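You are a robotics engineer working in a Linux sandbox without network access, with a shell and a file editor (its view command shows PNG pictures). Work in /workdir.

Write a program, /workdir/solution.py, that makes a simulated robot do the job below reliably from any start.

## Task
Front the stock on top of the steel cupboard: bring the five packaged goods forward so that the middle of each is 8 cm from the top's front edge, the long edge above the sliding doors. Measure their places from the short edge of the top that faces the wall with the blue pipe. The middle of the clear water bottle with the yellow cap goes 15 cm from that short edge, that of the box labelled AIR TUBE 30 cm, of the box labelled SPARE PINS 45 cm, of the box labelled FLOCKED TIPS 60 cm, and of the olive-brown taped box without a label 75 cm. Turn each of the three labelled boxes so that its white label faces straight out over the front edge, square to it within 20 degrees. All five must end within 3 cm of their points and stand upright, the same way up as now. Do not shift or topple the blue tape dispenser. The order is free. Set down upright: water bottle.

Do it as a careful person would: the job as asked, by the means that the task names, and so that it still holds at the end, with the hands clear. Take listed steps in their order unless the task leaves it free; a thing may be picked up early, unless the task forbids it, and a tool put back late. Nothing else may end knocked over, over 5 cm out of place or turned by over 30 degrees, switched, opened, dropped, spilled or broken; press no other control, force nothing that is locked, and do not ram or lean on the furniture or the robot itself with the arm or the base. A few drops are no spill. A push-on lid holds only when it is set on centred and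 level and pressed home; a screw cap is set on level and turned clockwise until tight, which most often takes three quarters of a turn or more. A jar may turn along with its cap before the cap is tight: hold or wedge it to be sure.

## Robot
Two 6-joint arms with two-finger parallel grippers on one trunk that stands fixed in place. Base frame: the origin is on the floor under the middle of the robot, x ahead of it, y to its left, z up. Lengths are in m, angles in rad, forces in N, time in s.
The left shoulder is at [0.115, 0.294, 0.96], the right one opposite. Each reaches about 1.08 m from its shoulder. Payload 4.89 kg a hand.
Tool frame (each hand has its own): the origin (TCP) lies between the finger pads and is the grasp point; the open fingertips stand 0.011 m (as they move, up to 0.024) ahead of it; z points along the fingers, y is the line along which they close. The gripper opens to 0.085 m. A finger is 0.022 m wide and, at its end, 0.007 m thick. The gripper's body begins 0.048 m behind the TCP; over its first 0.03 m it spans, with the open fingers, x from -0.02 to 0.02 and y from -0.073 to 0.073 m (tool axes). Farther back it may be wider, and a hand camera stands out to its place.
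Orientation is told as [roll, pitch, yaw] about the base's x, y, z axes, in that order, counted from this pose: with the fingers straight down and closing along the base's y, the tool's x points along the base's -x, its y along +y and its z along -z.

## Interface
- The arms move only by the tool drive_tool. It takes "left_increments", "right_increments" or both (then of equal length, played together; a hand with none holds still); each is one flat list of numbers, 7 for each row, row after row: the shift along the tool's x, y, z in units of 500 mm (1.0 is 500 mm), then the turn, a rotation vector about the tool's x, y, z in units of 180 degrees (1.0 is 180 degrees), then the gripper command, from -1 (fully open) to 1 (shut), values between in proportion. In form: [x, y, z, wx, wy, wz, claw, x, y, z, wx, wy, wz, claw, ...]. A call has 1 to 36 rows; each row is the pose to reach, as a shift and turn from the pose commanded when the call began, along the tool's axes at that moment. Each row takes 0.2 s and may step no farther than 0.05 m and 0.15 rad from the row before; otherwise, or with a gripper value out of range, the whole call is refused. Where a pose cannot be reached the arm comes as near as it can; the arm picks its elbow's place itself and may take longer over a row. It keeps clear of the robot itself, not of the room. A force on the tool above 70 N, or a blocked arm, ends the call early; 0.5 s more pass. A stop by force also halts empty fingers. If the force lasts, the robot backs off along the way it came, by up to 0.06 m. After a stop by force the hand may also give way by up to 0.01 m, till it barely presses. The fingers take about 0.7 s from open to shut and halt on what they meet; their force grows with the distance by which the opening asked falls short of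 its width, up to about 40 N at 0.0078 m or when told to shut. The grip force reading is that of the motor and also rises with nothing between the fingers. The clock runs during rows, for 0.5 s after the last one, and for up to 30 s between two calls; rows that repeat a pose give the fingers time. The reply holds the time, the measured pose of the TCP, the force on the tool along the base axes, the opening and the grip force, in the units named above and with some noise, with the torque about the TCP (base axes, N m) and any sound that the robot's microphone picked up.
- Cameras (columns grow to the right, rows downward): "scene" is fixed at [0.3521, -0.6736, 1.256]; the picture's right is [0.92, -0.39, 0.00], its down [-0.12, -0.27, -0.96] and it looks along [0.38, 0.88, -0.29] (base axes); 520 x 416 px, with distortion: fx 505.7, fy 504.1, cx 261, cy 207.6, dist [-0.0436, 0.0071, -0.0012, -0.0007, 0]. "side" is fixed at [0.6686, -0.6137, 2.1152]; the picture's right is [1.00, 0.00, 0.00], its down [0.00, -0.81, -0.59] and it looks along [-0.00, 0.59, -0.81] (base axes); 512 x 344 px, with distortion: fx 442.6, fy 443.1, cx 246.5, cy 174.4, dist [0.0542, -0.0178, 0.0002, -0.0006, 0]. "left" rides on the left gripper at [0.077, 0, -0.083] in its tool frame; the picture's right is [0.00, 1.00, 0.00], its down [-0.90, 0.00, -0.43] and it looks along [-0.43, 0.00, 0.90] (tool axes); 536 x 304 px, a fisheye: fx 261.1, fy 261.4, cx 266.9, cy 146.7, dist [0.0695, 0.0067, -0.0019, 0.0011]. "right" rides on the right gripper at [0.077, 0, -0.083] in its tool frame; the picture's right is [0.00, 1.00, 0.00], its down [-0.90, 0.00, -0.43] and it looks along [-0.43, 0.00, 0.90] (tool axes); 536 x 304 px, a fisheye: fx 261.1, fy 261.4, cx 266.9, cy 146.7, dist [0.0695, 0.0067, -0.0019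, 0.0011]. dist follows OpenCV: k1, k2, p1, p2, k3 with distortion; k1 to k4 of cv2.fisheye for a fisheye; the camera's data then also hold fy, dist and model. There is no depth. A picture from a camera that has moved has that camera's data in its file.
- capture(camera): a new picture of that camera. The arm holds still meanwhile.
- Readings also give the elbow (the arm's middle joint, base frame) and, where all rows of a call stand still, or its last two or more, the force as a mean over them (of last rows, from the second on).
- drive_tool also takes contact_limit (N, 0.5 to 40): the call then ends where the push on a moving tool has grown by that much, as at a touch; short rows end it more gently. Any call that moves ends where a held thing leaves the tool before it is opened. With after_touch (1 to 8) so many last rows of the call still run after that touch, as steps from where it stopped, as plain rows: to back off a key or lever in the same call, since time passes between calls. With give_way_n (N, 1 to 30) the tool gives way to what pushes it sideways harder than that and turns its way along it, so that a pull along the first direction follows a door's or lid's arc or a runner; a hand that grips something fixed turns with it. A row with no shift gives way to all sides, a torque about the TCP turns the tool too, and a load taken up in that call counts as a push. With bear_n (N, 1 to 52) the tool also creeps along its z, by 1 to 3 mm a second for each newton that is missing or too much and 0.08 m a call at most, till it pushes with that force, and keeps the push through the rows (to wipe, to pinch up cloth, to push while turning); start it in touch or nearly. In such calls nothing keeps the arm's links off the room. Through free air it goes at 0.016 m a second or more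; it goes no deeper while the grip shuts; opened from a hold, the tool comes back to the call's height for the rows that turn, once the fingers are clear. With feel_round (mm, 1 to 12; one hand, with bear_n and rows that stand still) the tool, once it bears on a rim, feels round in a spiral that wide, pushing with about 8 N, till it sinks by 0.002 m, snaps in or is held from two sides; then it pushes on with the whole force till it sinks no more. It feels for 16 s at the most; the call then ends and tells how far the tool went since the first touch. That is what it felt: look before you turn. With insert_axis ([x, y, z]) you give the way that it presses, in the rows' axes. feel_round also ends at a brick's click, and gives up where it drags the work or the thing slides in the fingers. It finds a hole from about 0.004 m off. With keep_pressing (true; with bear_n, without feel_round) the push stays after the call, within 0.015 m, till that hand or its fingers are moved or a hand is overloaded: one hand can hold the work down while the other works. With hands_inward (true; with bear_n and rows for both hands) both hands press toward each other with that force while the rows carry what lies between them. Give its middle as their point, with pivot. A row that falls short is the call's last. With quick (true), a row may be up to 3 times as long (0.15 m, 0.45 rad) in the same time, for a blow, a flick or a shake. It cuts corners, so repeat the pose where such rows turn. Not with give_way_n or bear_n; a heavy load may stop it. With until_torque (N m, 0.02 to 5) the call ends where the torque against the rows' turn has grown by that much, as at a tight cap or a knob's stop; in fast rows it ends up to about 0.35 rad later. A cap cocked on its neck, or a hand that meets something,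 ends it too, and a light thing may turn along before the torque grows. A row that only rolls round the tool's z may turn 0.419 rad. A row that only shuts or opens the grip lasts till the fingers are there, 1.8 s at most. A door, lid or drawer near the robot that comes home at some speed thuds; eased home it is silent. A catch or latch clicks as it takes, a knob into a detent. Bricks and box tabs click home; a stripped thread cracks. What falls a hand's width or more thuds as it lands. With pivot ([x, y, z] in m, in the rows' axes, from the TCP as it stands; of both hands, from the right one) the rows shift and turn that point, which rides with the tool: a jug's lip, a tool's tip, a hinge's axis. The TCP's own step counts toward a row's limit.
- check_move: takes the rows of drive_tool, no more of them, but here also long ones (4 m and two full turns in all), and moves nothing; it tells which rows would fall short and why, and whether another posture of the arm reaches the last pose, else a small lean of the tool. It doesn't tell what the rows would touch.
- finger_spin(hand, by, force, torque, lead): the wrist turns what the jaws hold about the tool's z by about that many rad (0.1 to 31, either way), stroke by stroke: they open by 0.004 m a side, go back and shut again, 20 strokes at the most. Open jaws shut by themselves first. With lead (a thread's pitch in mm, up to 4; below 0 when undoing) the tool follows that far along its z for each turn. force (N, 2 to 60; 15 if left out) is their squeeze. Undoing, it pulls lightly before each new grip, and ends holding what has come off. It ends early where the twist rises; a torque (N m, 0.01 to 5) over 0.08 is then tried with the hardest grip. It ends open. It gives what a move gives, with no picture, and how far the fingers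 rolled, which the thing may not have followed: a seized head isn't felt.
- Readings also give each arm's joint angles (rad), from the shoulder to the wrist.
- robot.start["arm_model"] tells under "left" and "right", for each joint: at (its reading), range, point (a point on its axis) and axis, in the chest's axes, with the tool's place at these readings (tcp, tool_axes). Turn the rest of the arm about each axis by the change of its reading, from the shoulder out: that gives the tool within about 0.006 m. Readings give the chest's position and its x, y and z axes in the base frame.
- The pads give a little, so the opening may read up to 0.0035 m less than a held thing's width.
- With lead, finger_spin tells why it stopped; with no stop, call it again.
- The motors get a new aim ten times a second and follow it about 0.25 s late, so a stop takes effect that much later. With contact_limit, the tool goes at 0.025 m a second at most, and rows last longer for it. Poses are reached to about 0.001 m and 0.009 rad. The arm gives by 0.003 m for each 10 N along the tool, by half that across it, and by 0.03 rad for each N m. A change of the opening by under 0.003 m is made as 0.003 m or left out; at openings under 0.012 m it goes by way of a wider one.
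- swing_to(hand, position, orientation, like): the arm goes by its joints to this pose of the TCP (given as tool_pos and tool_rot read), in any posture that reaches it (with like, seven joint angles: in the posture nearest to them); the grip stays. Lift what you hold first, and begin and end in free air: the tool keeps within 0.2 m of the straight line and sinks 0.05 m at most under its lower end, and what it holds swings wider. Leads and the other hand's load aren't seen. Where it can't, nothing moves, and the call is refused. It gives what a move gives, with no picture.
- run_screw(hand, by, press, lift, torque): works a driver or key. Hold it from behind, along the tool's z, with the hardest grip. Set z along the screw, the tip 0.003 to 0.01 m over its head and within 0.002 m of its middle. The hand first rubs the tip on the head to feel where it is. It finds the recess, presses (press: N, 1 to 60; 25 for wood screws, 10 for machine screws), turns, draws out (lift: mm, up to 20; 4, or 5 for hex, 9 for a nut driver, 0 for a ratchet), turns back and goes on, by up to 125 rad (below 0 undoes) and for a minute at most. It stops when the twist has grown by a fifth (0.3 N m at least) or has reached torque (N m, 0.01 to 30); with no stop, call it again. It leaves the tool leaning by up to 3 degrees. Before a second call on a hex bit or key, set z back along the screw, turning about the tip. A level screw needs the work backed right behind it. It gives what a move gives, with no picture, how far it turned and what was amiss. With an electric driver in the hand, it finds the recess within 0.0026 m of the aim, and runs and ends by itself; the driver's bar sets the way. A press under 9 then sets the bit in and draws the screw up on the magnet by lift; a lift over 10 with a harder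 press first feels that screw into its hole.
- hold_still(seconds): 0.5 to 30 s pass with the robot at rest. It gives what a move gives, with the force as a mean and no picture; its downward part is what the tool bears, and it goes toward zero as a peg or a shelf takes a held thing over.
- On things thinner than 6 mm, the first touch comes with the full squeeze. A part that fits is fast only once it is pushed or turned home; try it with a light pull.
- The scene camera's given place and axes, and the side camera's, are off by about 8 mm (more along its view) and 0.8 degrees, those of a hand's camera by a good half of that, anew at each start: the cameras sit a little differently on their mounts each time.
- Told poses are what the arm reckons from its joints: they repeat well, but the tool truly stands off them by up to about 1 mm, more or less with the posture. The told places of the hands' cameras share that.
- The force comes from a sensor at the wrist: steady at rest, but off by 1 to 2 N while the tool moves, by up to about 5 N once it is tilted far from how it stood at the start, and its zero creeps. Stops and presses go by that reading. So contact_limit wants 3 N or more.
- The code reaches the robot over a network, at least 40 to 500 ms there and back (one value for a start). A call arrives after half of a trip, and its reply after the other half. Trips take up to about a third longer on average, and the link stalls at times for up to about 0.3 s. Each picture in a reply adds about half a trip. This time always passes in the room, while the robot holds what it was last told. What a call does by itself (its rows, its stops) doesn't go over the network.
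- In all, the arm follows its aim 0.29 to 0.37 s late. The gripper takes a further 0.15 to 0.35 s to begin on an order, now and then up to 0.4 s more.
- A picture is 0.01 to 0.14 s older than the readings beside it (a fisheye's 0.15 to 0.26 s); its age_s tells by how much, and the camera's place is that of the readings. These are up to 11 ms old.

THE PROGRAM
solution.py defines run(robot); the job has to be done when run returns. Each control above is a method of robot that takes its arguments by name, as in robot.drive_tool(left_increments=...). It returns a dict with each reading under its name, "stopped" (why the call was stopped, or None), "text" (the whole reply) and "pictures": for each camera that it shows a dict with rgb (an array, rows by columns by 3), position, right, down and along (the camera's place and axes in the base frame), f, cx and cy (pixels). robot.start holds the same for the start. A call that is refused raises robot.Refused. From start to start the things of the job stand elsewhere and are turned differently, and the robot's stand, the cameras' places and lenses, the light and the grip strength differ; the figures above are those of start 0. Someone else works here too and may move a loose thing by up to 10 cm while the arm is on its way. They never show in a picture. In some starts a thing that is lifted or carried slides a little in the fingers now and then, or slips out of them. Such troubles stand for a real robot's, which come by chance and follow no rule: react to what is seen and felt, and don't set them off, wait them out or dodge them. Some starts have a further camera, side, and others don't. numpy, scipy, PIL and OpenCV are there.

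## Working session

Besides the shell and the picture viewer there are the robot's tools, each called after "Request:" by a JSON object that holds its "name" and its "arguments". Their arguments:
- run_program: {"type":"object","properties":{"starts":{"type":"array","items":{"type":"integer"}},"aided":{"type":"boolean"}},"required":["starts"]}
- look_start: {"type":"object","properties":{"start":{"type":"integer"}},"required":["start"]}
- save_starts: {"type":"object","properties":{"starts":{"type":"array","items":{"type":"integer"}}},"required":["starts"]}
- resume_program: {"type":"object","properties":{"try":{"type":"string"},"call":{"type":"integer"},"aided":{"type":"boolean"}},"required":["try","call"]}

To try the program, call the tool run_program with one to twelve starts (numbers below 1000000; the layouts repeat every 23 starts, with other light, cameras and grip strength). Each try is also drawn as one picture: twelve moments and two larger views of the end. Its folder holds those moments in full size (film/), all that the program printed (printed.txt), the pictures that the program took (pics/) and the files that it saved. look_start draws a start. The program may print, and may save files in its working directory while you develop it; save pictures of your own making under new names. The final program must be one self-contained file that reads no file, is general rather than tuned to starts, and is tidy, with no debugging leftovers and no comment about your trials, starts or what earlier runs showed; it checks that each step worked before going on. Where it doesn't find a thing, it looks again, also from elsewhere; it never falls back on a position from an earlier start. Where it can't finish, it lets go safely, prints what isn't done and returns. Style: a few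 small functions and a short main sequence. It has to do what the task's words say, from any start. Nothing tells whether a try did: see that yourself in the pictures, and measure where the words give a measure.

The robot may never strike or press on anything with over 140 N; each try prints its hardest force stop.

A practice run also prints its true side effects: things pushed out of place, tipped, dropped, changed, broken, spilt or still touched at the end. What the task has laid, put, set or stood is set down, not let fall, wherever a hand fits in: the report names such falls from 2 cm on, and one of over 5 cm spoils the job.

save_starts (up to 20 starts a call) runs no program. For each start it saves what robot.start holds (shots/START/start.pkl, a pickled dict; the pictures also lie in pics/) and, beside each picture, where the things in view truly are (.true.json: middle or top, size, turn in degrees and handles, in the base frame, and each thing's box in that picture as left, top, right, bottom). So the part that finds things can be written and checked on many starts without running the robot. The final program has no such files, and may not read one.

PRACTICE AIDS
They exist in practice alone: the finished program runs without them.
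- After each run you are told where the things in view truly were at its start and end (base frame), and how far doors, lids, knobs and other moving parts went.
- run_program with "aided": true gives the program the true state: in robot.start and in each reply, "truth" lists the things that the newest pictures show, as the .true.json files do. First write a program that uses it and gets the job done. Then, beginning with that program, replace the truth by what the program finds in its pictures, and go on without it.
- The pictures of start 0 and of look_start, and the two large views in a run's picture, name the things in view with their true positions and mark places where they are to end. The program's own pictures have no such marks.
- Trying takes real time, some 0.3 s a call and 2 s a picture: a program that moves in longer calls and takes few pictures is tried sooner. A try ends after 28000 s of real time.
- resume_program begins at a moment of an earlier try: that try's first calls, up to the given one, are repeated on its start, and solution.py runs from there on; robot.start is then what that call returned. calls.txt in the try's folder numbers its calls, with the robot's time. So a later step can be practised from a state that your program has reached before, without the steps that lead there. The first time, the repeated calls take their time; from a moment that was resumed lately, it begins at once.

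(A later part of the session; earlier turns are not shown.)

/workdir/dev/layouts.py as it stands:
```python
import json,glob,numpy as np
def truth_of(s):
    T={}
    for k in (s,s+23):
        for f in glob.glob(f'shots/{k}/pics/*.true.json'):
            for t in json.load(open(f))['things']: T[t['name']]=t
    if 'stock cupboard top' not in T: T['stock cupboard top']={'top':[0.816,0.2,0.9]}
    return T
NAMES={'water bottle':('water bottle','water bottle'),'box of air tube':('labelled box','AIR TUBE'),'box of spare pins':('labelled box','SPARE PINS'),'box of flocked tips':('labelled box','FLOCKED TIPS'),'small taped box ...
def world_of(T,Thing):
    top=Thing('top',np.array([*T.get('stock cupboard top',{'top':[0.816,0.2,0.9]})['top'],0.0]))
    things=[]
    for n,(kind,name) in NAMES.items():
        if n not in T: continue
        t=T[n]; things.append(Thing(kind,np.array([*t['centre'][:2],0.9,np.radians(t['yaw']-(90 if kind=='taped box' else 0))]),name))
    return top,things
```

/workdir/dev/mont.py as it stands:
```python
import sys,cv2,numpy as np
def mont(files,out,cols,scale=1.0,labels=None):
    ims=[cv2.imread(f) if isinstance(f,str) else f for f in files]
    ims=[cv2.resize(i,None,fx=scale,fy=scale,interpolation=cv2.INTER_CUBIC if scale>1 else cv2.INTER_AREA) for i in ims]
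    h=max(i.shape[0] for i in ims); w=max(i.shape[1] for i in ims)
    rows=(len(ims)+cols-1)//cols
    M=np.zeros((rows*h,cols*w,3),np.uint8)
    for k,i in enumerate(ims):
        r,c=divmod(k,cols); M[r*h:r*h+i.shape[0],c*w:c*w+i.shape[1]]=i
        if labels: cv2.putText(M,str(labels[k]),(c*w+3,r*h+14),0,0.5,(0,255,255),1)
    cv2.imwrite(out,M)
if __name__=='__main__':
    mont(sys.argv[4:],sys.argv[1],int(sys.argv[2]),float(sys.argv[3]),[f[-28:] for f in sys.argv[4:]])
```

```bash
cd /workdir; ls dev; ls runs; cat dev/p1_base.py; cat dev/p2_plan.py
```

```text
aided_main.py
ev.py
layouts.py
lib0.py
m.png
m2.png
mont.py
o1.txt
p1_base.py
p2_plan.py
p3_see.py
p4_act.py
summ.py
summ.txt
t1.py
t_col.py
t_plan.py
t_rand.py
003_start0
004_start22
005_start0
005_start1
006_start0
006_start1
007_start0
008_start0
008_start1
008_start21
008_start22
008_start4
008_start7
"""Front the stock on top of the steel cupboard.

The hand cameras find the top and the things on it and read the labels. The goods then go
to their places one by one, carried low round the others, with a new look after each move.

A thing's pose is [x, y, z of its foot, yaw of its long axis]; a label lies on its -y side.
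A tool state is [x, y, z, yaw, tilt about the base's x, tilt about the base's y].
"""
from dataclasses import dataclass, field, replace
from itertools import permutations, product

import cv2
import numpy as np
from scipy import ndimage
from scipy.optimize import least_squares
from scipy.spatial.transform import Rotation

PLACES = {"water bottle": 0.15, "AIR TUBE": 0.30, "SPARE PINS": 0.45, "FLOCKED TIPS": 0.60,
          "taped box": 0.75}
FROM_FRONT = 0.08
LABELS = {"AIR TUBE": "AIR TUBE 6 MM", "SPARE PINS": "SPARE PINS", "FLOCKED TIPS": "FLOCKED TIPS"}
SIZES = {"water bottle": (0.064, 0.064, 0.216), "labelled box": (0.11, 0.065, 0.06),
         "taped box": (0.11, 0.075, 0.05), "tape dispenser": (0.15, 0.058, 0.072),
         "top": (0.45, 0.90, 0.0), "wall": (0.4, 3.0, 1.5)}
TOP_HEIGHT = 0.90
WALL_GAP = 0.008
CAP_WIDTH = 0.032

LIFT, HIGH_LIFT = 0.02, 0.095   # carrying heights: round the other things, or over them
STAND_OFF = 0.10                # from where a hand has its last look to where it grips
LEAST_GAP = 0.004
OPEN, SHUT = -1.0, 1.0
SIDES = {"left": 1, "right": -1}
DOWN = np.diag([-1.0, 1.0, -1.0])


class Trouble(Exception):
    """A step did not work; the job goes on from a new look."""


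# ---------------------------------------------------------------- things and tool states

@dataclass(eq=False)
class Thing:
    kind: str
    pose: np.ndarray
    name: str = ""
    reading: np.ndarray = field(default_factory=lambda: np.zeros(len(LABELS)))
    facing: float = 0.0     # how much speaks for the label being on the -y side

    @property
    def size(self):
        return np.array(SIZES[self.kind])

    def at(self, pose):
        return replace(self, pose=np.array(pose, float))


def wrap(angle, period=2 * np.pi):
    return (angle + period / 2) % period - period / 2


def turned(vectors, yaw):
    """Vectors (x, y, ...) turned about the upright."""
    v = np.asarray(vectors, float)
    x = np.cos(yaw) * v[..., 0] - np.sin(yaw) * v[..., 1]
    y = np.sin(yaw) * v[..., 0] + np.cos(yaw) * v[..., 1]
    return np.concatenate([np.stack([x, y], -1),
                           np.broadcast_to(v[..., 2:], x.shape + (v.shape[-1] - 2,))], -1)


def placed(points, pose):
    """Points of a thing's own frame in the base frame."""
    pose = np.asarray(pose)
    return turned(points, pose[..., 3]) + pose[..., :3]


def on_top(top, from_front, from_left, turn=0.0):
    """A pose on the top. The wall with the blue pipe is to the left of who faces the doors."""
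    local = [from_front - top.size[0] / 2, top.size[1] / 2 - from_left, 0.0]
    return np.append(placed(local, top.pose), top.pose[3] + turn)


def goal_of(top, thing):
    """The thing's place, turned as the task asks and else as little as will make it square."""
    goal = on_top(top, FROM_FRONT, PLACES[thing.name], -np.pi / 2)
    turn = goal[3] - thing.pose[3]
    goal[3] = thing.pose[3] + {"labelled box": wrap(turn), "taped box": wrap(turn, np.pi),
                               "water bottle": 0.0}[thing.kind]
    return goal


def tool_axes(states):
    states = np.atleast_2d(states)
    tilt = Rotation.from_rotvec(np.c_[states[:, 4:], np.zeros(len(states))])
    return (tilt * Rotation.from_euler("z", states[:, 3:4])).as_matrix() @ DOWN


def tool_state(position, yaw, tilt, heading=None):
    """The fingers lean by `tilt` toward `heading`, else about the line along which they close."""
    heading = yaw if heading is None else heading
    return np.array([*position, wrap(yaw), tilt * np.sin(heading), -tilt * np.cos(heading)])


def backed(states, distance):
    """States drawn back along the fingers."""
    shift = np.pad(tool_axes(states)[:, :, 2], ((0, 0), (0, 3)))
    return states - distance * shift.reshape(np.shape(states))


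def carried(hold, thing, poses):
    """The tool states that keep this hold on the thing while it takes these poses."""
    poses = np.atleast_2d(poses)
    turn = poses[:, 3] - thing.pose[3]
    return np.c_[poses[:, :3] + turned(hold[:3] - thing.pose[:3], turn), hold[3] + turn,
                 turned(hold[4:], turn)]


# ---------------------------------------------------------------- room for the arm

def hand_balls(claw):
    """Balls [x, y, z, radius] in the tool frame that cover the gripper and its camera."""
    pad, tip = (0.0465, 0.011) if claw == OPEN else (0.004, 0.024)
    balls = [(0, 0, -0.105, 0.043), (0, 0, -0.14, 0.043), (0.084, 0, -0.093, 0.023),
             (0.055, 0, -0.108, 0.014), (-0.046, 0, -0.105, 0.024)]
    for side, across in product((-1, 1), (-1, 1)):
        balls += [(0.007 * across, side * pad, tip - back, 0.005) for back in (0.004, 0.016, 0.028)]
        balls += [(0.007 * across, side * (pad + 0.02), tip - 0.05, 0.011),
                  (0.007 * across, side * 0.058, -0.068, 0.017)]
    return np.array(balls + [(0, side * 0.055, -0.088, 0.02) for side in (-1, 1)])


def arm_balls(hand, states, axes):
    """Middles of balls along the forearm and wrist, and the slack left in the joints."""
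    side, fingers = SIDES[hand], axes[:, :, 2]
    shoulder = np.array([0.06, 0.42 * side, 0.96])
    wrist = states[:, :3] - 0.242 * fingers - shoulder
    heading = np.arctan2(wrist[:, 1], wrist[:, 0]) + side * np.arcsin(
        0.134 / np.maximum(np.hypot(wrist[:, 0], wrist[:, 1]), 0.135))
    out, inward = turned([1, 0, 0], heading), turned([0, -side, 0], heading)
    link = side * np.cross(inward, fingers)
    link /= np.linalg.norm(link, axis=1, keepdims=True)
    bend = wrist - 0.1 * link
    end = bend - 0.127 * inward
    span = np.linalg.norm(end, axis=1)
    rise = np.arcsin(end[:, 2] / span) + np.arccos(np.clip(
        (0.425 ** 2 + span ** 2 - 0.392 ** 2) / (2 * 0.425 * span), -1, 1))
    elbow = 0.425 * (out * np.cos(rise)[:, None] + np.outer(np.sin(rise), [0, 0, 1]))
    middles = [wrist + 0.05 * fingers, wrist, wrist - 0.05 * link, bend - 0.015 * link,
               (bend + end) / 2, end - 0.015 * inward]
    middles += [end + part * (elbow - end) for part in (0.13, 0.26, 0.39, 0.52)]
    roll_slack = 0.95 - np.sum(link * axes[:, :, 0], axis=1)
    return np.stack(middles, 1) + shoulder, np.minimum(2 * (0.812 - span), roll_slack)


def gap(points, radii, solids):
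    """For each row of balls, its least distance from these things."""
    least = np.full(len(points), 1.0)
    for solid in solids:
        half = solid.size / 2
        local = np.abs(turned(points - solid.pose[:3] - [0, 0, half[2]], -solid.pose[3]))
        if solid.kind == "water bottle":
            local[..., 0], local[..., 1] = np.hypot(local[..., 0], local[..., 1]), 0.0
        x, y, z = np.moveaxis(local - half, -1, 0)
        outside = np.sqrt(np.maximum(x, 0) ** 2 + np.maximum(y, 0) ** 2 + np.maximum(z, 0) ** 2)
        inside = np.minimum(np.maximum(np.maximum(x, y), z), 0)
        least = np.minimum(least, np.min(outside + inside - radii, axis=1))
    return least


def arm_room(hand, states, solids, claw=OPEN):
    """For each tool state the room left to these things and to the joints' ends."""
    axes, balls = tool_axes(states), hand_balls(claw)
    arm, slack = arm_balls(hand, states, axes)
    points = np.concatenate([states[:, None, :3] + balls[:, :3] @ axes.transpose(0, 2, 1), arm], 1)
    return np.minimum(slack, gap(points, np.r_[balls[:, 3], [0.054] * arm.shape[1]], solids))


def hold_room(hand, states, solids, claw=OPEN):
    """The same for the whole way in along the fingers."""
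    way = np.concatenate([backed(states, back) for back in np.linspace(0, STAND_OFF, 4)])
    return arm_room(hand, way, solids, claw).reshape(4, -1).min(axis=0)


def thing_room(thing, poses, solids):
    """For each pose of the thing the room left round its foot."""
    ring = turned([1.0, 0, 0], np.linspace(0, 2 * np.pi, 40, endpoint=False))
    if thing.kind != "water bottle":
        ring /= np.abs(ring).max(axis=1, keepdims=True)
    return gap(placed(ring * thing.size / 2 + [0, 0, 0.002], poses[:, None]), 0.0, solids)


def obstacles(top, things, but=None):
    wall = on_top(top, top.size[0] + WALL_GAP + SIZES["wall"][0] / 2, top.size[1] / 2)
    return [Thing("wall", wall - [0, 0, 0.5, 0])] + [t for t in things if t is not but]


# ---------------------------------------------------------------- ways

def length(steps):
    return np.linalg.norm(steps[..., :3], axis=-1) + 0.06 * np.linalg.norm(steps[..., 3:], axis=-1)


def toll(room, wanted, least=LEAST_GAP):
    """The cost of a metre of way: more where it is tight, endless where it is too tight."""
    return np.where(room < least, np.inf, 1 + (wanted / np.maximum(room, 0.002)) ** 2)


def leg_costs(starts, ends, price):
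    starts, ends = np.broadcast_arrays(np.atleast_2d(starts), np.atleast_2d(ends))
    lengths = length(ends - starts) + 1e-6
    counts = np.ceil(lengths / 0.015).astype(int) + 1
    leg = np.repeat(np.arange(len(counts)), counts)
    part = np.concatenate([np.linspace(0, 1, count) for count in counts])[:, None]
    return np.bincount(leg, price(starts[leg] + part * (ends - starts)[leg])) * lengths / counts


def route(start, end, vias, price):
    """The cheapest way by up to two of the vias, and its cost."""
    direct = leg_costs(start, end, price)[0]
    detour = length(vias - start) + length(end - vias)
    vias = vias[(detour < min(direct, 1.5 * length(end - start) + 0.4)) & np.isfinite(price(vias))]
    if direct < 1.5 * length(end - start) or not len(vias):
        return np.array([start, end]), direct
    out, back = leg_costs(start, vias, price), leg_costs(vias, end, price)
    first, second = (a.ravel() for a in np.meshgrid(promising(out, end - vias),
                                                    promising(back, vias - start)))
    costs = out[first] + leg_costs(vias[first], vias[second], price) + back[second]
    best, single = np.argmin(costs), np.argmin(out + back)
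    return min([(np.array([start, end]), direct),
                (np.array([start, vias[single], end]), out[single] + back[single] + 0.01),
                (np.array([start, vias[first[best]], vias[second[best]], end]), costs[best] + 0.02)],
               key=lambda way: way[1])


def promising(costs, rest):
    """A spread of the vias that are cheap to get to, and the last ones, which stand apart."""
    order = np.argsort(costs + 1.5 * length(rest))[:max(1, min(48, np.isfinite(costs).sum()))]
    return np.r_[order[::max(1, len(order) // 12)], np.arange(len(costs))[-2:]]


def free_way(hand, start, end, solids, claw=OPEN):
    """A way for an empty hand, wide of everything."""
    def room(states):
        return arm_room(hand, states, solids, claw)

    spots = list(product((0.4, 0.52, 0.64, 0.76), np.arange(-0.5, 0.71, 0.1), (1.09, 1.22)))
    vias = [[*spot, *state[3:]] for spot in spots for state in (start, end)]
    for state in (start, end):
        vias += [backed(state, 0.06), backed(state, 0.15), state + [0, 0, 0.12, 0, 0, 0]]
    least = min(LEAST_GAP, room(start[None])[0] - 0.002)
    way, cost = route(start, end, np.array(vias), lambda states: toll(room(states), 0.07, least))
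    if np.isinf(cost):
        raise Trouble("no free way for the %s hand" % hand)
    return way


# ---------------------------------------------------------------- choosing the next move

@dataclass
class Move:
    hand: str
    thing: Thing
    hold: np.ndarray    # the tool state at which the hand takes the thing
    claw: float         # OPEN: the thing is gripped and carried; SHUT: drawn along by its top
    way: np.ndarray = None
    cost: float = np.inf


def bearing(hand, thing):
    return np.arctan2(thing.pose[1] - 0.42 * SIDES[hand], thing.pose[0] - 0.06)


def grips(hand, thing):
    """A box is gripped across its width, the bottle by its cap."""
    if thing.kind == "water bottle":
        cap = placed([0, 0, thing.size[2] - 0.012], thing.pose)
        return [tool_state(cap, bearing(hand, thing) + turn, tilt)
                for turn, tilt in product((0, -0.6, 0.6, -1.3, 1.3), (0, 0.3, 0.55, 0.8))]
    return [tool_state(placed([along, 0, thing.size[2] - 0.024 + 0.011 * abs(tilt)], thing.pose),
                       thing.pose[3] + turn, tilt)
            for turn, tilt, along in product((0, np.pi), (0, -0.25, 0.25, -0.5, 0.5, 0.75),
                                             (0, -0.018, 0.018))]


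def presses(hand, thing):
    """The shut fingertips on the top of a box, a little behind its middle so that it won't tip."""
    holds = []
    for turn, tilt, roll in product((0, -0.5, 0.5), (0.3, 0.55, 0.8), (0, -0.8, 0.8, -1.5, 1.5)):
        heading = bearing(hand, thing) + turn
        state = tool_state(thing.pose[:3] + [0.01, 0, thing.size[2]], heading + roll, tilt, heading)
        axes = tool_axes(state)[0]
        state[:3] -= axes @ [*(-np.tanh(8 * axes[2, :2]) * [0.011, 0.007]), 0.024]
        holds.append(state)
    return holds


def holds_on(thing, claw):
    kinds = {OPEN: grips, SHUT: presses}
    return [Move(hand, thing, hold, claw) for hand in SIDES for hold in kinds[claw](hand, thing)]


def hold_costs(move, poses, solids):
    """How awkward the hold is at each of these poses of the thing."""
    states = carried(move.hold, move.thing, poses)
    room = hold_room(move.hand, states, solids, move.claw)
    room[np.abs(states[:, 3]) > np.pi] = -1.0
    lean = np.linalg.norm(move.hold[4:]) + 0.05 * abs(move.hold[3])
    off_middle = np.linalg.norm(move.hold[:2] - move.thing.pose[:2])
    return 0.1 * toll(room, 0.015) + 0.25 * lean + 4 * off_middle


def spots_on(top, step):
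    return np.array([on_top(top, from_front, from_left) for from_front, from_left in
                     product(np.arange(0.06, 0.41, step), np.arange(0.06, 0.85, step))])


def with_way(move, target, top, solids):
    """The move with the best way to the target; one over other things is the last choice."""
    thing, lift = move.thing, np.array([0, 0, LIFT if move.claw == OPEN else 0.0, 0])
    start, end = thing.pose + lift, target + lift

    def room(poses):
        return np.minimum(thing_room(thing, poses, solids), arm_room(
            move.hand, carried(move.hold, thing, poses), solids, move.claw))

    vias = [[*spot[:2], start[2], yaw] for spot in spots_on(top, 0.035) for yaw in {start[3], end[3]}]
    if move.claw == OPEN:
        vias += [pose + [0, 0, HIGH_LIFT, 0] for pose in (thing.pose, target)]
    least = min(LEAST_GAP, room(start[None])[0] - 0.001)
    way, cost = route(start, end, np.array(vias), lambda poses: toll(room(poses), 0.02, least)
                      + 200 * (poses[:, 2] - start[2]))
    return replace(move, way=way, cost=cost)


def best_move(moves, targets, target_costs, top, solids, tries=3):
    """The best of these holds and targets that has a way between them, or None."""
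    ranked = []
    for move in moves:
        first = hold_costs(move, move.thing.pose, solids)[0]
        if np.isfinite(first) and len(targets):
            costs = first + hold_costs(move, targets, solids) + target_costs
            costs += 0.5 * length(targets - move.thing.pose)
            ranked += [(costs[k], move, targets[k]) for k in np.argsort(costs)[:2]]
    best = None
    for cost, move, target in sorted(ranked, key=lambda entry: entry[0])[:tries]:
        if np.isfinite(cost) and (best is None or best.cost > 1.5 + cost):
            move = with_way(move, target, top, solids)
            move.cost += cost
            best = move if move.cost < (best.cost if best else np.inf) else best
    return best


def move_home(top, things, thing):
    """A carry to the thing's place, or a little beside it where that is too tight."""
    solids = obstacles(top, things, thing)
    shifts = np.array([[x, y, 0, 0] for x, y in product((0, -0.012, 0.012), repeat=2)])
    targets = goal_of(top, thing) + shifts
    costs = 0.1 * toll(thing_room(thing, targets, solids), 0.015) + 60 * length(shifts)
    return best_move(holds_on(thing, OPEN), targets, costs, top, solids)


def waiting_costs(top, things, thing, poses):
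    """How ill each pose suits a thing that waits: off the others' places, and easy to take home."""
    solids = obstacles(top, things, thing)
    places = [t.at(goal_of(top, t)) for t in things if t is not thing and t.name in PLACES]
    costs = 0.1 * toll(thing_room(thing, poses, places) - 0.03, 0.02)
    free, easiest = np.isfinite(costs), np.full(len(poses), np.inf)
    for move in holds_on(thing, OPEN):
        if free.any() and np.isfinite(hold_costs(move, goal_of(top, thing), places)[0]):
            easiest[free] = np.minimum(easiest[free], hold_costs(move, poses[free], solids))
    return costs + easiest


def move_aside(top, things, thing):
    """A carry, or else a draw, to a good place to wait."""
    solids = obstacles(top, things, thing)
    spots = spots_on(top, 0.03)
    spots[:, 3] = thing.pose[3]
    spots = spots[length(spots - thing.pose) > 0.03]
    spots = spots[thing_room(thing, spots, solids) > 0.015]
    costs = waiting_costs(top, things, thing, spots)
    costs += 0.1 * toll(thing_room(thing, spots, solids), 0.03)
    good = np.argsort(costs + 0.5 * length(spots - thing.pose))[:min(60, np.isfinite(costs).sum())]
    moves = [best_move(holds_on(thing, claw), spots[good], costs[good] + extra, top, solids, tries=8)
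             for claw, extra in ((OPEN, 0.0), (SHUT, 0.4)) if claw == OPEN or thing.kind != "water bottle"]
    return min(filter(None, moves), key=lambda move: move.cost, default=None)


def is_home(top, thing, within=0.019):
    miss = goal_of(top, thing) - thing.pose
    return np.hypot(*miss[:2]) < within and (thing.kind != "labelled box" or abs(miss[3]) < 0.18)


def next_move(top, things):
    """Take a thing home if any can go; else shift one that is in the way or out of reach."""
    goods = [t for t in things if t.name in PLACES]
    waiting = [t for t in goods if not is_home(top, t)]
    homeward = [m for m in (move_home(top, things, t) for t in waiting) if m]
    best = min(homeward, key=lambda move: move.cost, default=None)
    if best and best.way[:, 2].max() < top.pose[2] + 2 * LIFT:
        return best
    ill_placed = [t for t in waiting if np.isinf(waiting_costs(top, things, t, t.pose[None])[0])]
    aside = [m for m in (move_aside(top, things, t) for t in ill_placed) if m]
    return min(aside + homeward, key=lambda move: move.cost, default=None)
```

```bash
cd /workdir; cat dev/p3_see.py; cat dev/p4_act.py; cat dev/aided_main.py; cat dev/ev.py
```

```text
# ---------------------------------------------------------------- pictures

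def prism(kind):
    """Foot corners, and lower and upper height, of the part of a thing that shows its colour."""
    if kind == "water bottle":
        ring = turned([CAP_WIDTH / 2, 0, 0], np.linspace(0, 2 * np.pi, 16, endpoint=False))
        return ring, 0.196, 0.215
    corners = np.array([[1, 1, 0], [-1, 1, 0], [-1, -1, 0], [1, -1, 0]]) * SIZES[kind] / 2
    return corners, 0.0, 0.04 if kind == "tape dispenser" else SIZES[kind][2]


def hull_points(thing):
    """Points whose hull holds the whole thing."""
    ring = prism(thing.kind)[0]
    levels = [(1, 0.0), (1, thing.size[2])]
    if thing.kind == "water bottle":
        levels = [(2, 0.0), (2, 0.15), (1, thing.size[2])]
    ring = np.r_[ring, (ring + np.roll(ring, 1, axis=0)) / 2]
    return placed(np.concatenate([ring * scale + [0, 0, z] for scale, z in levels]), thing.pose)


def convex_parts(mask):
    filled = np.zeros(mask.shape, np.uint8)
    for contour in cv2.findContours(mask.astype(np.uint8), cv2.RETR_EXTERNAL, cv2.CHAIN_APPROX_SIMPLE)[0]:
        cv2.fillConvexPoly(filled, cv2.convexHull(contour), 1)
    return filled > 0


def sample(image, pixels):
    return ndimage.map_coordinates(image, [pixels[..., 1], pixels[..., 0]], output=float,
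                                   order=0 if image.dtype == bool else 1)


class Picture:
    """A picture from an open hand. `mount` is its camera's shift and turn from the told place."""

    def __init__(self, shot, tool, mount):
        self.shot, self.mount = shot, mount
        rgb = shot["rgb"].astype(np.float32) + 1
        light = rgb.mean(axis=2)
        steel = (light >= np.percentile(light, 45)) & (light <= np.percentile(light, 90))
        rgb /= np.median(rgb[steel] / light[steel][:, None], axis=0)
        self.light = rgb.mean(axis=2)
        red, green, blue = np.moveaxis(cv2.GaussianBlur(rgb, (0, 0), 0.8), 2, 0)
        self.tints = {"labelled box": red - blue, "taped box": red - blue,
                      "water bottle": green - blue, "tape dispenser": blue - red}
        light = (red + green + blue) / 3 + 3
        self.masks = self.colour_masks((red - green) / light, (green - blue) / light)
        fingers = [np.array(list(product(*box))) * [1, side, 1] for side in (-1, 1) for box in (
            [(-0.011, 0.011), (0.0425, 0.052), (-0.03, 0.011)],
            [(-0.014, 0.014), (0.04, 0.076), (-0.06, -0.03)])]
        self.free = ~self.covered([tool[:3] + part @ tool_axes(tool)[0].T for part in fingers], 8)

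    @staticmethod
    def colour_masks(redness, yellowness):
        warmth, patch = redness + yellowness, np.ones((3, 3), bool)
        card = (warmth > 0.3) & (redness > 0.58 * yellowness) & (redness < 1.6 * yellowness)
        olive = (warmth > 0.17) & (redness > 0.18 * yellowness) & (redness < 0.62 * yellowness)
        yellow = (yellowness > 0.58) & (redness > 0.05)
        return {"labelled box": ndimage.binary_fill_holes(ndimage.binary_closing(card, patch, 2)),
                "taped box": ndimage.binary_closing(ndimage.binary_opening(olive & ~yellow, patch), patch, 2),
                "water bottle": ndimage.binary_closing(yellow, patch),
                "tape dispenser": convex_parts(ndimage.binary_opening(warmth < -0.48, patch))}

    def frame(self):
        axes = np.array([self.shot["right"], self.shot["down"], self.shot["along"]])
        return self.shot["position"] + self.mount[:3] @ axes, cv2.Rodrigues(self.mount[3:])[0] @ axes

    def pixels(self, points):
        eye, axes = self.frame()
        x, y, z = np.moveaxis((points - eye) @ axes.T, -1, 0)
        out = np.hypot(x, y) + 1e-9
        angle = np.minimum(np.arctan2(out, z), 1.4)
        scale = angle * np.polyval([*self.shot["dist"][3::-1], 1], angle ** 2) / out
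        return np.stack([self.shot["cx"] + self.shot["f"] * scale * x,
                         self.shot["cy"] + self.shot["fy"] * scale * y], -1)

    def covered(self, clouds, margin):
        """The pixels that the hulls of these sets of points cover."""
        mask = np.zeros(self.light.shape, np.uint8)
        for points in clouds:
            hull = cv2.convexHull(self.pixels(points).round().astype(np.int32))
            cv2.fillConvexPoly(mask, hull, 1)
            cv2.polylines(mask, [hull], True, 1, 2 * margin)
        return mask > 0

    def clear_of(self, things):
        """The pixels that neither the fingers nor these things hide."""
        return self.free & ~self.covered([hull_points(thing) for thing in things], 3)


# ---------------------------------------------------------------- finding the top and the things

def contrast(pictures, points, step):
    """How much brighter the pictures get over the step, as a mean along each row of points."""
    rises, seen = [], []
    for picture in pictures:
        before, after = (picture.pixels(points + sign * np.asarray(step)) for sign in (-1, 1))
        seen.append(sample(picture.free, before) * sample(picture.free, after))
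        rises.append(np.log((sample(picture.light, after) + 5) / (sample(picture.light, before) + 5)))
    return np.clip(rises, -0.2, 0.2), np.array(seen)


def find_top(pictures):
    """The top's pose from its front edge and its two short edges."""
    def line_scores(points, step, either_way):
        rises, seen = contrast(pictures, points, step)
        rises = np.abs(rises) if either_way else rises
        return (rises * seen).sum(axis=(0, 2)) / (seen.sum(axis=(0, 2)) + 20)

    depth, width, _ = SIZES["top"]
    fronts = np.array([[x, 0.2, TOP_HEIGHT, yaw] for x, yaw in
                       product(np.arange(0.42, 0.72, 0.002), np.arange(-0.1, 0.101, 0.01))])
    edge = np.outer(np.linspace(-0.3, 0.3, 25), [0, 1, 0])
    front_scores = line_scores(placed(edge, fronts[:, None]), [0.003, 0, 0], False)
    front = fronts[np.argmax(front_scores)]
    middles = np.outer(np.arange(-0.2, 0.2, 0.002), [0, 1, 0])
    edge = np.outer(np.linspace(0.01, 0.25, 25), [1, 0, 0])
    end_scores = sum(line_scores(placed(middles[:, None] + edge + [0, side * width / 2, 0], front),
                                 [0, 0.003, 0], True) for side in (-1, 1))
    if front_scores.max() < 0.07 or end_scores.max() < 0.1:
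        raise Trouble("the top's edges were not found")
    middle = placed(middles[np.argmax(end_scores)] + [depth / 2, 0, 0], front)
    return Thing("top", np.append(middle, front[3]))


def footprint_map(pictures, kind, grid, known):
    """For each point of the top, from -1 to 1, how surely such a thing stands on it."""
    _, low, high = prism(kind)
    column = np.stack([grid + [0, 0, low + part * (high - low)] for part in (0.15, 0.85)])
    votes = voters = 0.0
    for picture in pictures:
        pixels, own = picture.pixels(column), picture.masks[kind]
        others = np.any([mask for key, mask in picture.masks.items() if key != kind], axis=0)
        seen = sample(picture.clear_of(known) & (own | ~others), pixels) > 0
        shown = sample(own, pixels) > 0
        yes, no = (seen & shown).all(axis=0), (seen & ~shown).any(axis=0)
        weight = np.linalg.norm(grid - picture.frame()[0], axis=-1) ** -2 / 5
        votes, voters = votes + weight * yes - weight * no, voters + weight * (yes | no)
    return (votes / (voters + 0.2)).astype(np.float32)


def find_kind(pictures, top, kind, count, known):
    """Rough poses of up to `count` things of this kind."""
    cell = 0.004
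    local = np.stack(np.meshgrid(np.arange(-0.27, 0.26, cell), np.arange(-0.49, 0.49, cell), [0.0],
                                 indexing="ij"), -1)[:, :, 0]
    grid = placed(local, top.pose)
    sure, half = footprint_map(pictures, kind, grid, known), prism(kind)[0].max(axis=0)[:2]
    window = np.stack(np.meshgrid(*[np.arange(-23, 24) * cell] * 2, indexing="ij"), -1)
    yaws = np.arange(0, np.pi, np.pi / (1 if kind == "water bottle" else 24))
    beyond = [(np.abs(turned(window, -yaw)) - half).max(axis=-1) for yaw in yaws]
    shapes = [(b < 0) / (b < 0).sum() for b in beyond]
    rims = [((b > 0) & (b < 0.01)) / ((b > 0) & (b < 0.01)).sum() for b in beyond]
    found = []
    for _ in range(count):
        scores = np.array([cv2.filter2D(sure, -1, shape - 0.3 * rim) for shape, rim in zip(shapes, rims)])
        k, i, j = np.unravel_index(np.argmax(scores), scores.shape)
        if scores[k, i, j] < (0.0 if kind == "water bottle" else 0.3):
            break
        found.append(Thing(kind, np.append(grid[i, j], top.pose[3] + yaws[k]), kind))
        sure[(np.abs(turned(grid - grid[i, j], -found[-1].pose[3]))[..., :2] < half).all(axis=-1)] = -1
    return found


def find_things(pictures, top):
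    things = []
    for kind, count in (("water bottle", 1), ("tape dispenser", 1), ("taped box", 1), ("labelled box", 3)):
        things += find_kind(pictures, top, kind, count, things[:2])
    return things


def outline(thing, eye):
    """Points on the thing's outline as seen from the eye, and its directions there (own frame)."""
    corners, low, high = prism(thing.kind)
    eye = turned(eye - thing.pose[:3], -thing.pose[3])
    nexts, up = np.roll(corners, -1, axis=0), np.array([0, 0, 1.0])
    faces = np.sum(np.cross(nexts - corners, up) * (eye - corners), axis=1) > 0
    edges = []
    for k, (corner, following) in enumerate(zip(corners, nexts)):
        height = low if faces[k] else high
        edges.append((corner + height * up, following + height * up))
        if faces[k] != faces[k - 1]:
            edges.append((corner + low * up, corner + high * up))
    points, directions = [], []
    for start, end in edges:
        count = max(1, round(np.linalg.norm(end - start) / 0.008))
        points.append(start + np.outer((np.arange(count) + 0.5) / count, end - start))
        directions.append(np.tile((end - start) / np.linalg.norm(end - start), (count, 1)))
    return np.concatenate(points), np.concatenate(directions)


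def edge_marks(picture, thing, clear, reach):
    """Look across the outline for the edge of the thing's colour, up to `reach` pixels off.

    Gives the points that found one, the normals there, where the edge lies along each
    normal, and how many points were in view."""
    points, directions = outline(thing, picture.frame()[0])
    pixels = picture.pixels(placed(points, thing.pose))
    along = picture.pixels(placed(points + 0.001 * directions, thing.pose)) - pixels
    normals = turned(along, np.pi / 2) / (np.linalg.norm(along, axis=1, keepdims=True) + 1e-9)
    normals *= np.sign(np.sum(normals * (pixels - pixels.mean(axis=0)), axis=1))[:, None]
    offsets = np.arange(-reach - 2.5, reach + 2.6, 0.5)
    lines = pixels[:, None] + offsets[:, None] * normals[:, None]
    tint, inside = sample(picture.tints[thing.kind], lines), sample(picture.masks[thing.kind], lines)
    falls = tint[:, 3:-7] - tint[:, 7:-3]
    at_rim = inside[:, :-10] * (1 - inside[:, 10:])
    best = np.clip(np.argmax(falls * at_rim, axis=1), 1, falls.shape[1] - 2)
    before, peak, after = (falls[np.arange(len(best)), best + k] for k in (-1, 0, 1))
    shift = offsets[best + 5] + 0.25 * np.clip(
        (after - before) / np.maximum(2 * peak - before - after, 1e-3), -1, 1)
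    in_view = sample(clear, lines).all(axis=1)
    good = in_view & (peak > 3) & at_rim.any(axis=1)
    return points[good], normals[good], (np.sum(pixels * normals, axis=1) + shift)[good], in_view.sum()


def fit(pictures, things, mounts=()):
    """Move the things' poses, and these camera mounts, till the outlines lie on the edges.

    Gives for each thing how many outline points then lie on an edge and how many are in view."""
    unknowns = [(thing.pose, k, spread) for thing in things for k, spread in ((0, 0.03), (1, 0.03), (3, 0.3))]
    unknowns += [(mount, k, 0.004 if k < 3 else 0.008) for mount in mounts for k in range(6)]
    spreads = np.array([spread for _, _, spread in unknowns])
    pairs = list(product(pictures, things))
    clears = [picture.clear_of([t for t in things if t is not thing and thing.kind != "water bottle"])
              for picture, thing in pairs]

    def misses(picture, thing, points, normals, edges, _):
        return np.sum(picture.pixels(placed(points, thing.pose)) * normals, axis=1) - edges

    for reach in (12, 10, 7, 5, 3, 3, 3):
        marks = [(*pair, *edge_marks(*pair, clear, reach)) for pair, clear in zip(pairs, clears)]
        rows, wanted = [np.diag(1 / spreads)], [np.array(
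            [-values[k] / spread if len(values) == 6 else 0.0 for values, k, spread in unknowns])]
        for mark in marks:
            miss, slopes = misses(*mark), np.zeros((len(mark[2]), len(unknowns)))
            for column, (values, k, _) in enumerate(unknowns):
                if values is mark[1].pose or (values is mark[0].mount and mark[1].kind != "tape dispenser"):
                    values[k] += 1e-5
                    slopes[:, column] = (misses(*mark) - miss) / 1e-5
                    values[k] -= 1e-5
            rough = 3 if mark[1].kind == "tape dispenser" else 1
            weights = 1 / np.hypot(rough, 4 * miss / reach)
            rows.append(slopes * weights[:, None])
            wanted.append(-miss * weights)
        step = np.linalg.lstsq(np.concatenate(rows), np.concatenate(wanted), rcond=None)[0]
        for (values, k, _), change in zip(unknowns, step):
            values[k] += change
    return {thing: np.sum([(np.sum(np.abs(misses(*mark)) < 2), mark[-1]) for mark in marks
                           if mark[1] is thing], axis=0) for thing in things}


# ---------------------------------------------------------------- the arms

def spaced(way, step):
    """The way in steps of at most this length, with a short rest at each of its corners."""
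    points = []
    for start, end in zip(way, way[1:]):
        size = max(np.linalg.norm((end - start)[:3]) / step,
                   np.linalg.norm((end - start)[3:]) / min(0.12, 4 * step))
        points += [*np.linspace(start, end, int(size) + 2)[1:], end]
    return np.array(points)


class Arm:
    def __init__(self, robot, hand):
        self.robot, self.hand, self.claw = robot, hand, OPEN
        self.rest = tool_state([0.3, 0.48 * SIDES[hand], 1.26], 0.0, 0.0)
        self.read(robot.start)

    def read(self, reply):
        self.width = reply[self.hand + "_grip_width"]
        self.axes = Rotation.from_euler("xyz", reply[self.hand + "_tool_rot"]).as_matrix() @ DOWN
        tilt = Rotation.align_vectors(self.axes[:, 2], DOWN[:, 2])[0]
        level = tilt.inv().as_matrix() @ self.axes @ DOWN
        self.state = np.array([*reply[self.hand + "_tool_pos"],
                               np.arctan2(level[1, 0], level[0, 0]), *tilt.as_rotvec()[:2]])

    def drive(self, states, **options):
        """One call through these states; returns why it was stopped, if it was."""
        shifts = (states[:, :3] - self.state[:3]) @ self.axes / 0.5
        turns = Rotation.from_matrix(self.axes.T @ tool_axes(states)).as_rotvec() / np.pi
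        rows = np.c_[shifts, turns, np.full(len(states), self.claw)].round(6)
        try:
            reply = self.robot.drive_tool(**{self.hand + "_increments": rows.ravel().tolist()}, **options)
        except self.robot.Refused as refusal:
            raise Trouble("a move was refused: %s" % refusal)
        self.read(reply)
        return reply["stopped"]

    def follow(self, states, **options):
        for part in np.array_split(states, -(-len(states) // 24)):
            stopped = self.drive(part, **options)
            if stopped or length(self.state - part[-1]) > 0.012:
                raise Trouble("the %s hand did not get there: %s" % (self.hand, stopped or "it fell short"))

    def travel(self, state, solids):
        if length(state - self.state) > 0.002:
            self.follow(spaced(free_way(self.hand, self.state, state, solids, self.claw), 0.04))

    def feel_to(self, state, force):
        """Go slowly toward the state; tells whether the hand met something."""
        states = spaced([self.state, state], 0.0025)
        return any(self.drive(part, contact_limit=force)
                   for part in np.array_split(states, -(-len(states) // 36)))

    def set_claw(self, claw):
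        if claw != self.claw:
            self.claw = claw
            self.drive(self.state[None])


def grip_and_carry(arm, move):
    """Grip the thing, carry it along its way and set it down, there or wherever the carry ends."""
    thing = move.thing
    width = CAP_WIDTH if thing.kind == "water bottle" else thing.size[1]
    arm.follow(spaced([arm.state, backed(move.hold, 0.05)], 0.03))
    if arm.feel_to(move.hold, 6):
        raise Trouble("the fingers met something on their way to the " + thing.name)
    try:
        arm.set_claw(SHUT)
        for way, step in (([thing.pose, move.way[0]], 0.01), (move.way, 0.022)):
            if abs(arm.width - width) > 0.007:
                raise Trouble("the %s is not in the grip" % thing.name)
            arm.follow(carried(move.hold, thing, spaced(way, step)))
    finally:
        if arm.width > width / 2:
            arm.feel_to(np.r_[arm.state[:2], move.hold[2] - 0.008, arm.state[3:]], 4)
        arm.set_claw(OPEN)


def draw_along(arm, move):
    """Press lightly on the top of the box and slide it along its way."""
    arm.set_claw(SHUT)
    arm.follow(spaced([arm.state, move.hold + [0, 0, 0.015, 0, 0, 0]], 0.03))
    touched = arm.feel_to(move.hold - [0, 0, 0.01, 0, 0, 0], 4)
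    if not touched or abs(arm.state[2] - move.hold[2]) > 0.01:
        raise Trouble("the fingertips did not find the top of the " + move.thing.name)
    for start, end in zip(move.way, move.way[1:]):
        way = [arm.state, arm.state + np.r_[(end - start)[:2], np.zeros(4)]]
        arm.follow(spaced([way[0]] * 2 + way[1:], 0.008), bear_n=7,
                   insert_axis=(arm.axes.T @ [0, 0, -1.0]).tolist())


def draw_back(arm):
    arm.follow(spaced([arm.state, backed(arm.state, STAND_OFF)], 0.025))
    arm.set_claw(OPEN)

import pickle, time, builtins
LOG=open('log.txt','w')
def print(*a): builtins.print(*a,file=LOG,flush=True)
NAMES={'water bottle':('water bottle','water bottle'),'box of air tube':('labelled box','AIR TUBE'),'box of spare pins':('labelled box','SPARE PINS'),'box of flocked tips':('labelled box','FLOCKED TIPS'),'small taped box':('taped box','taped box'),'tape dispenser':('tape dispenser','tape dispenser')}
class Spy:
    def __init__(s, robot): s.r=robot; s.start=robot.start; s.Refused=robot.Refused; s.shots=[]; s.T={}; s.note(robot.start); s.tag=''
    def note(s, r):
        for t in r.get('truth') or []:
            if t['name'] not in NAMES and 'top' not in t and t['name']!='lid': continue
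            o=s.T.get(t['name'])
            if o and 'centre' in t and (np.linalg.norm(np.subtract(t['centre'],o['centre']))>0.004 or t['tilt']>3) and t['name']!='lid': print('   truth:',t['name'],o['centre'],o['yaw'],'->',t['centre'],t['yaw'],'tilt',t['tilt'])
            s.T[t['name']]=t
    def drive_tool(s, **k):
        r=s.r.drive_tool(**k); h='left' if 'left_increments' in k else 'right'
        rows=k[h+'_increments']
        if r['stopped'] or rows[6]>0: print('   %.1f'%r['time'],h[0],len(rows)//7,r[h+'_tool_pos'],'w',r[h+'_grip_width'],r[h+'_grip_force'],'F',r[h+'_wrist_force'],(r['stopped'] or '')[:150],[l for l in r['text'].split('\n') if 'sound' in l or 'heard' in l])
        s.note(r); return r
    def capture(s, camera):
        r=s.r.capture(camera=camera); s.note(r)
        s.shots.append(dict(cam=camera,pic=r['pictures'][camera],truth=dict(s.T),tag=s.tag)); return r
def world(T):
    top=Thing('top',np.array([*T['stock cupboard top']['top'],0.0])); things=[]
    for n,(kind,name) in NAMES.items():
        t=T[n]; things.append(Thing(kind,np.array([*t['centre'][:2],0.9,np.radians(t['yaw']-(90 if kind=='taped box' else 0))]),name))
    return top,things
FIRST={'right':[([0.55,-0.25,1.23],0.5,0.2),([0.68,-0.12,1.23],1.5,0.0),([0.55,0.1,1.23],-0.4,0.25),([0.68,0.0,1.23],-1.4,0.0)],
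       'left':[([0.62,0.64,1.23],-0.5,0.1),([0.7,0.4,1.23],-1.5,0.0),([0.55,0.28,1.23],0,0.25),([0.68,0.25,1.23],1.4,0.0),([0.55,-0.05,1.23],0.5,0.25)]}
def run(robot):
    robot=Spy(robot); t0=time.time()
    arms={h:Arm(robot,h) for h in SIDES}
    try:
        for a in arms.values(): a.follow(spaced([a.state,np.r_[a.state[:2],1.26,a.state[3:]],a.rest],0.04))
        robot.tag='first'
        for h in FIRST:
            for v in FIRST[h]:
                arms[h].follow(spaced([arms[h].state,tool_state(*v)],0.04)); robot.capture(h)
            if h=='right': arms[h].follow(spaced([arms[h].state,arms[h].rest],0.04))
        arm=arms['left']
        for k in range(12):
            top,things=world(robot.T)
            move=next_move(top,things)
            if move is None: break
            print(k,move.hand,move.thing.name,move.claw,move.hold.round(3),move.way.round(3).tolist(),'real %.0f'%(time.time()-t0))
            solids=obstacles(top,things)
            try:
                if arm.hand!=move.hand: arm.travel(arm.rest,solids); arm=arms[move.hand]
                arm.travel(backed(move.hold,STAND_OFF),solids)
                robot.tag='pre '+move.thing.name; robot.capture(arm.hand)
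                _,now=world(robot.T)
                if any(length(a.pose-b.pose)>0.003 for a,b in zip(now,things)): print('MOVED'); continue
                try: (grip_and_carry if move.claw==OPEN else draw_along)(arm,move)
                finally: draw_back(arm)
            except Trouble as e: print('TROUBLE',e)
            robot.tag='post '+move.thing.name; robot.capture(arm.hand)
            top,things=world(robot.T)
            robot.tag='survey'
            p=on_top(top,0.0,0.4 if arm.hand=='left' else 0.6)
            arm.travel(tool_state([*p[:2],1.23],0,0.25),obstacles(top,things)); robot.capture(arm.hand)
        arm.travel(arm.rest,obstacles(top,things))
        for t in things:
            if t.name in PLACES: print(t.name,(t.pose-goal_of(top,t)).round(3))
    finally:
        pickle.dump(robot.shots,open('shots.pkl','wb')); print('real',time.time()-t0)
import sys,pickle,glob,time
sys.path.insert(0,'dev')
exec(''.join(open(f'dev/{p}.py').read() for p in ('p1_base','p2_plan','p3_see')))
from layouts import *
from mont import mont
np.set_printoptions(precision=1,suppress=True,linewidth=220)
def tool_of(shot):
    C=np.array([shot['right'],shot['down'],shot['along']]); Ct=np.array([[0,1,0],[-0.903,0,-0.43],[-0.43,0,0.903]])
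    R=Rotation.from_matrix(C.T@Ct).as_matrix(); p=shot['position']-R@[0.077,0,-0.083]
    tilt=Rotation.align_vectors(R[:,2],DOWN[:,2])[0]; lv=tilt.inv().as_matrix()@R@DOWN
    return np.array([*p,np.arctan2(lv[1,0],lv[0,0]),*tilt.as_rotvec()[:2]])
def errs(things,T,sup=None):
    top,tr=world_of(T,Thing); out=[]
    for t in tr:
        c=[x for x in things if x.kind==t.kind]
        if not c: out.append((t.name,None,None,None)); continue
        x=min(c,key=lambda x:np.hypot(*(x.pose-t.pose)[:2]))
        out.append((t.name,(x.pose-t.pose)[:2]*1000,0 if t.kind=='water bottle' else np.degrees(wrap(x.pose[3]-t.pose[3],np.pi)),None if sup is None else sup[x]))
    return out
def show(e): return ' | '.join('%s %s'%(n[:3],'MISSING' if d is None else '%.1f,%.1f,%.0f %s'%(*d,a,'' if s is None else '%d/%d'%tuple(s))) for n,d,a,s in e)
def overlay(p,things):
    im=cv2.resize(p.shot['rgb'][...,::-1].copy(),None,fx=2,fy=2)
    im[~cv2.resize(p.free.astype('uint8'),None,fx=2,fy=2).astype(bool),0]=160
    for t in things:
        for u in p.pixels(placed(outline(t,p.frame()[0])[0],t.pose)): cv2.circle(im,(int(2*u[0]+1),int(2*u[1]+1)),1,(0,255,0),-1)
    return im
if __name__=='__main__':
  for f in sorted(glob.glob(sys.argv[1]+'/shots.pkl')):
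    sh=pickle.load(open(f,'rb')); mounts={h:np.zeros(6) for h in SIDES}; t0=time.time()
    first=[s for s in sh if s['tag']=='first']; T=first[-1]['truth']
    pics=[Picture(s['pic'],tool_of(s['pic']),mounts[s['cam']]) for s in first]
    top=find_top(pics); things=find_things(pics,top)
    print(f,'top',(top.pose-world_of(T,Thing)[0].pose)*1000); print('  rough',show(errs(things,T)))
    sup=fit(pics,things,mounts.values()); top=find_top(pics)
    print('  fine ',show(errs(things,T,sup))); print('  top',(top.pose-world_of(T,Thing)[0].pose)*1000,'mounts',[m*1000 for m in mounts.values()],'%.1fs'%(time.time()-t0))
    if len(sys.argv)>2:
      for s in sh[len(first):]:
        p=Picture(s['pic'],tool_of(s['pic']),mounts[s['cam']])
        if s['tag'].startswith('pre'):
            _,th=world_of(s['truth'],Thing)
            for t in th: t.pose+=[0.003,-0.003,0,0.04]
            sup=fit([p],th); print('    pre',show([e for e in errs(th,s['truth'],sup) if e[0]==s['tag'][4:]]))
        if s['tag']=='survey':
            th=find_things([p],top); sup=fit([p],th); print('    sur',show(errs(th,s['truth'],sup)))
```

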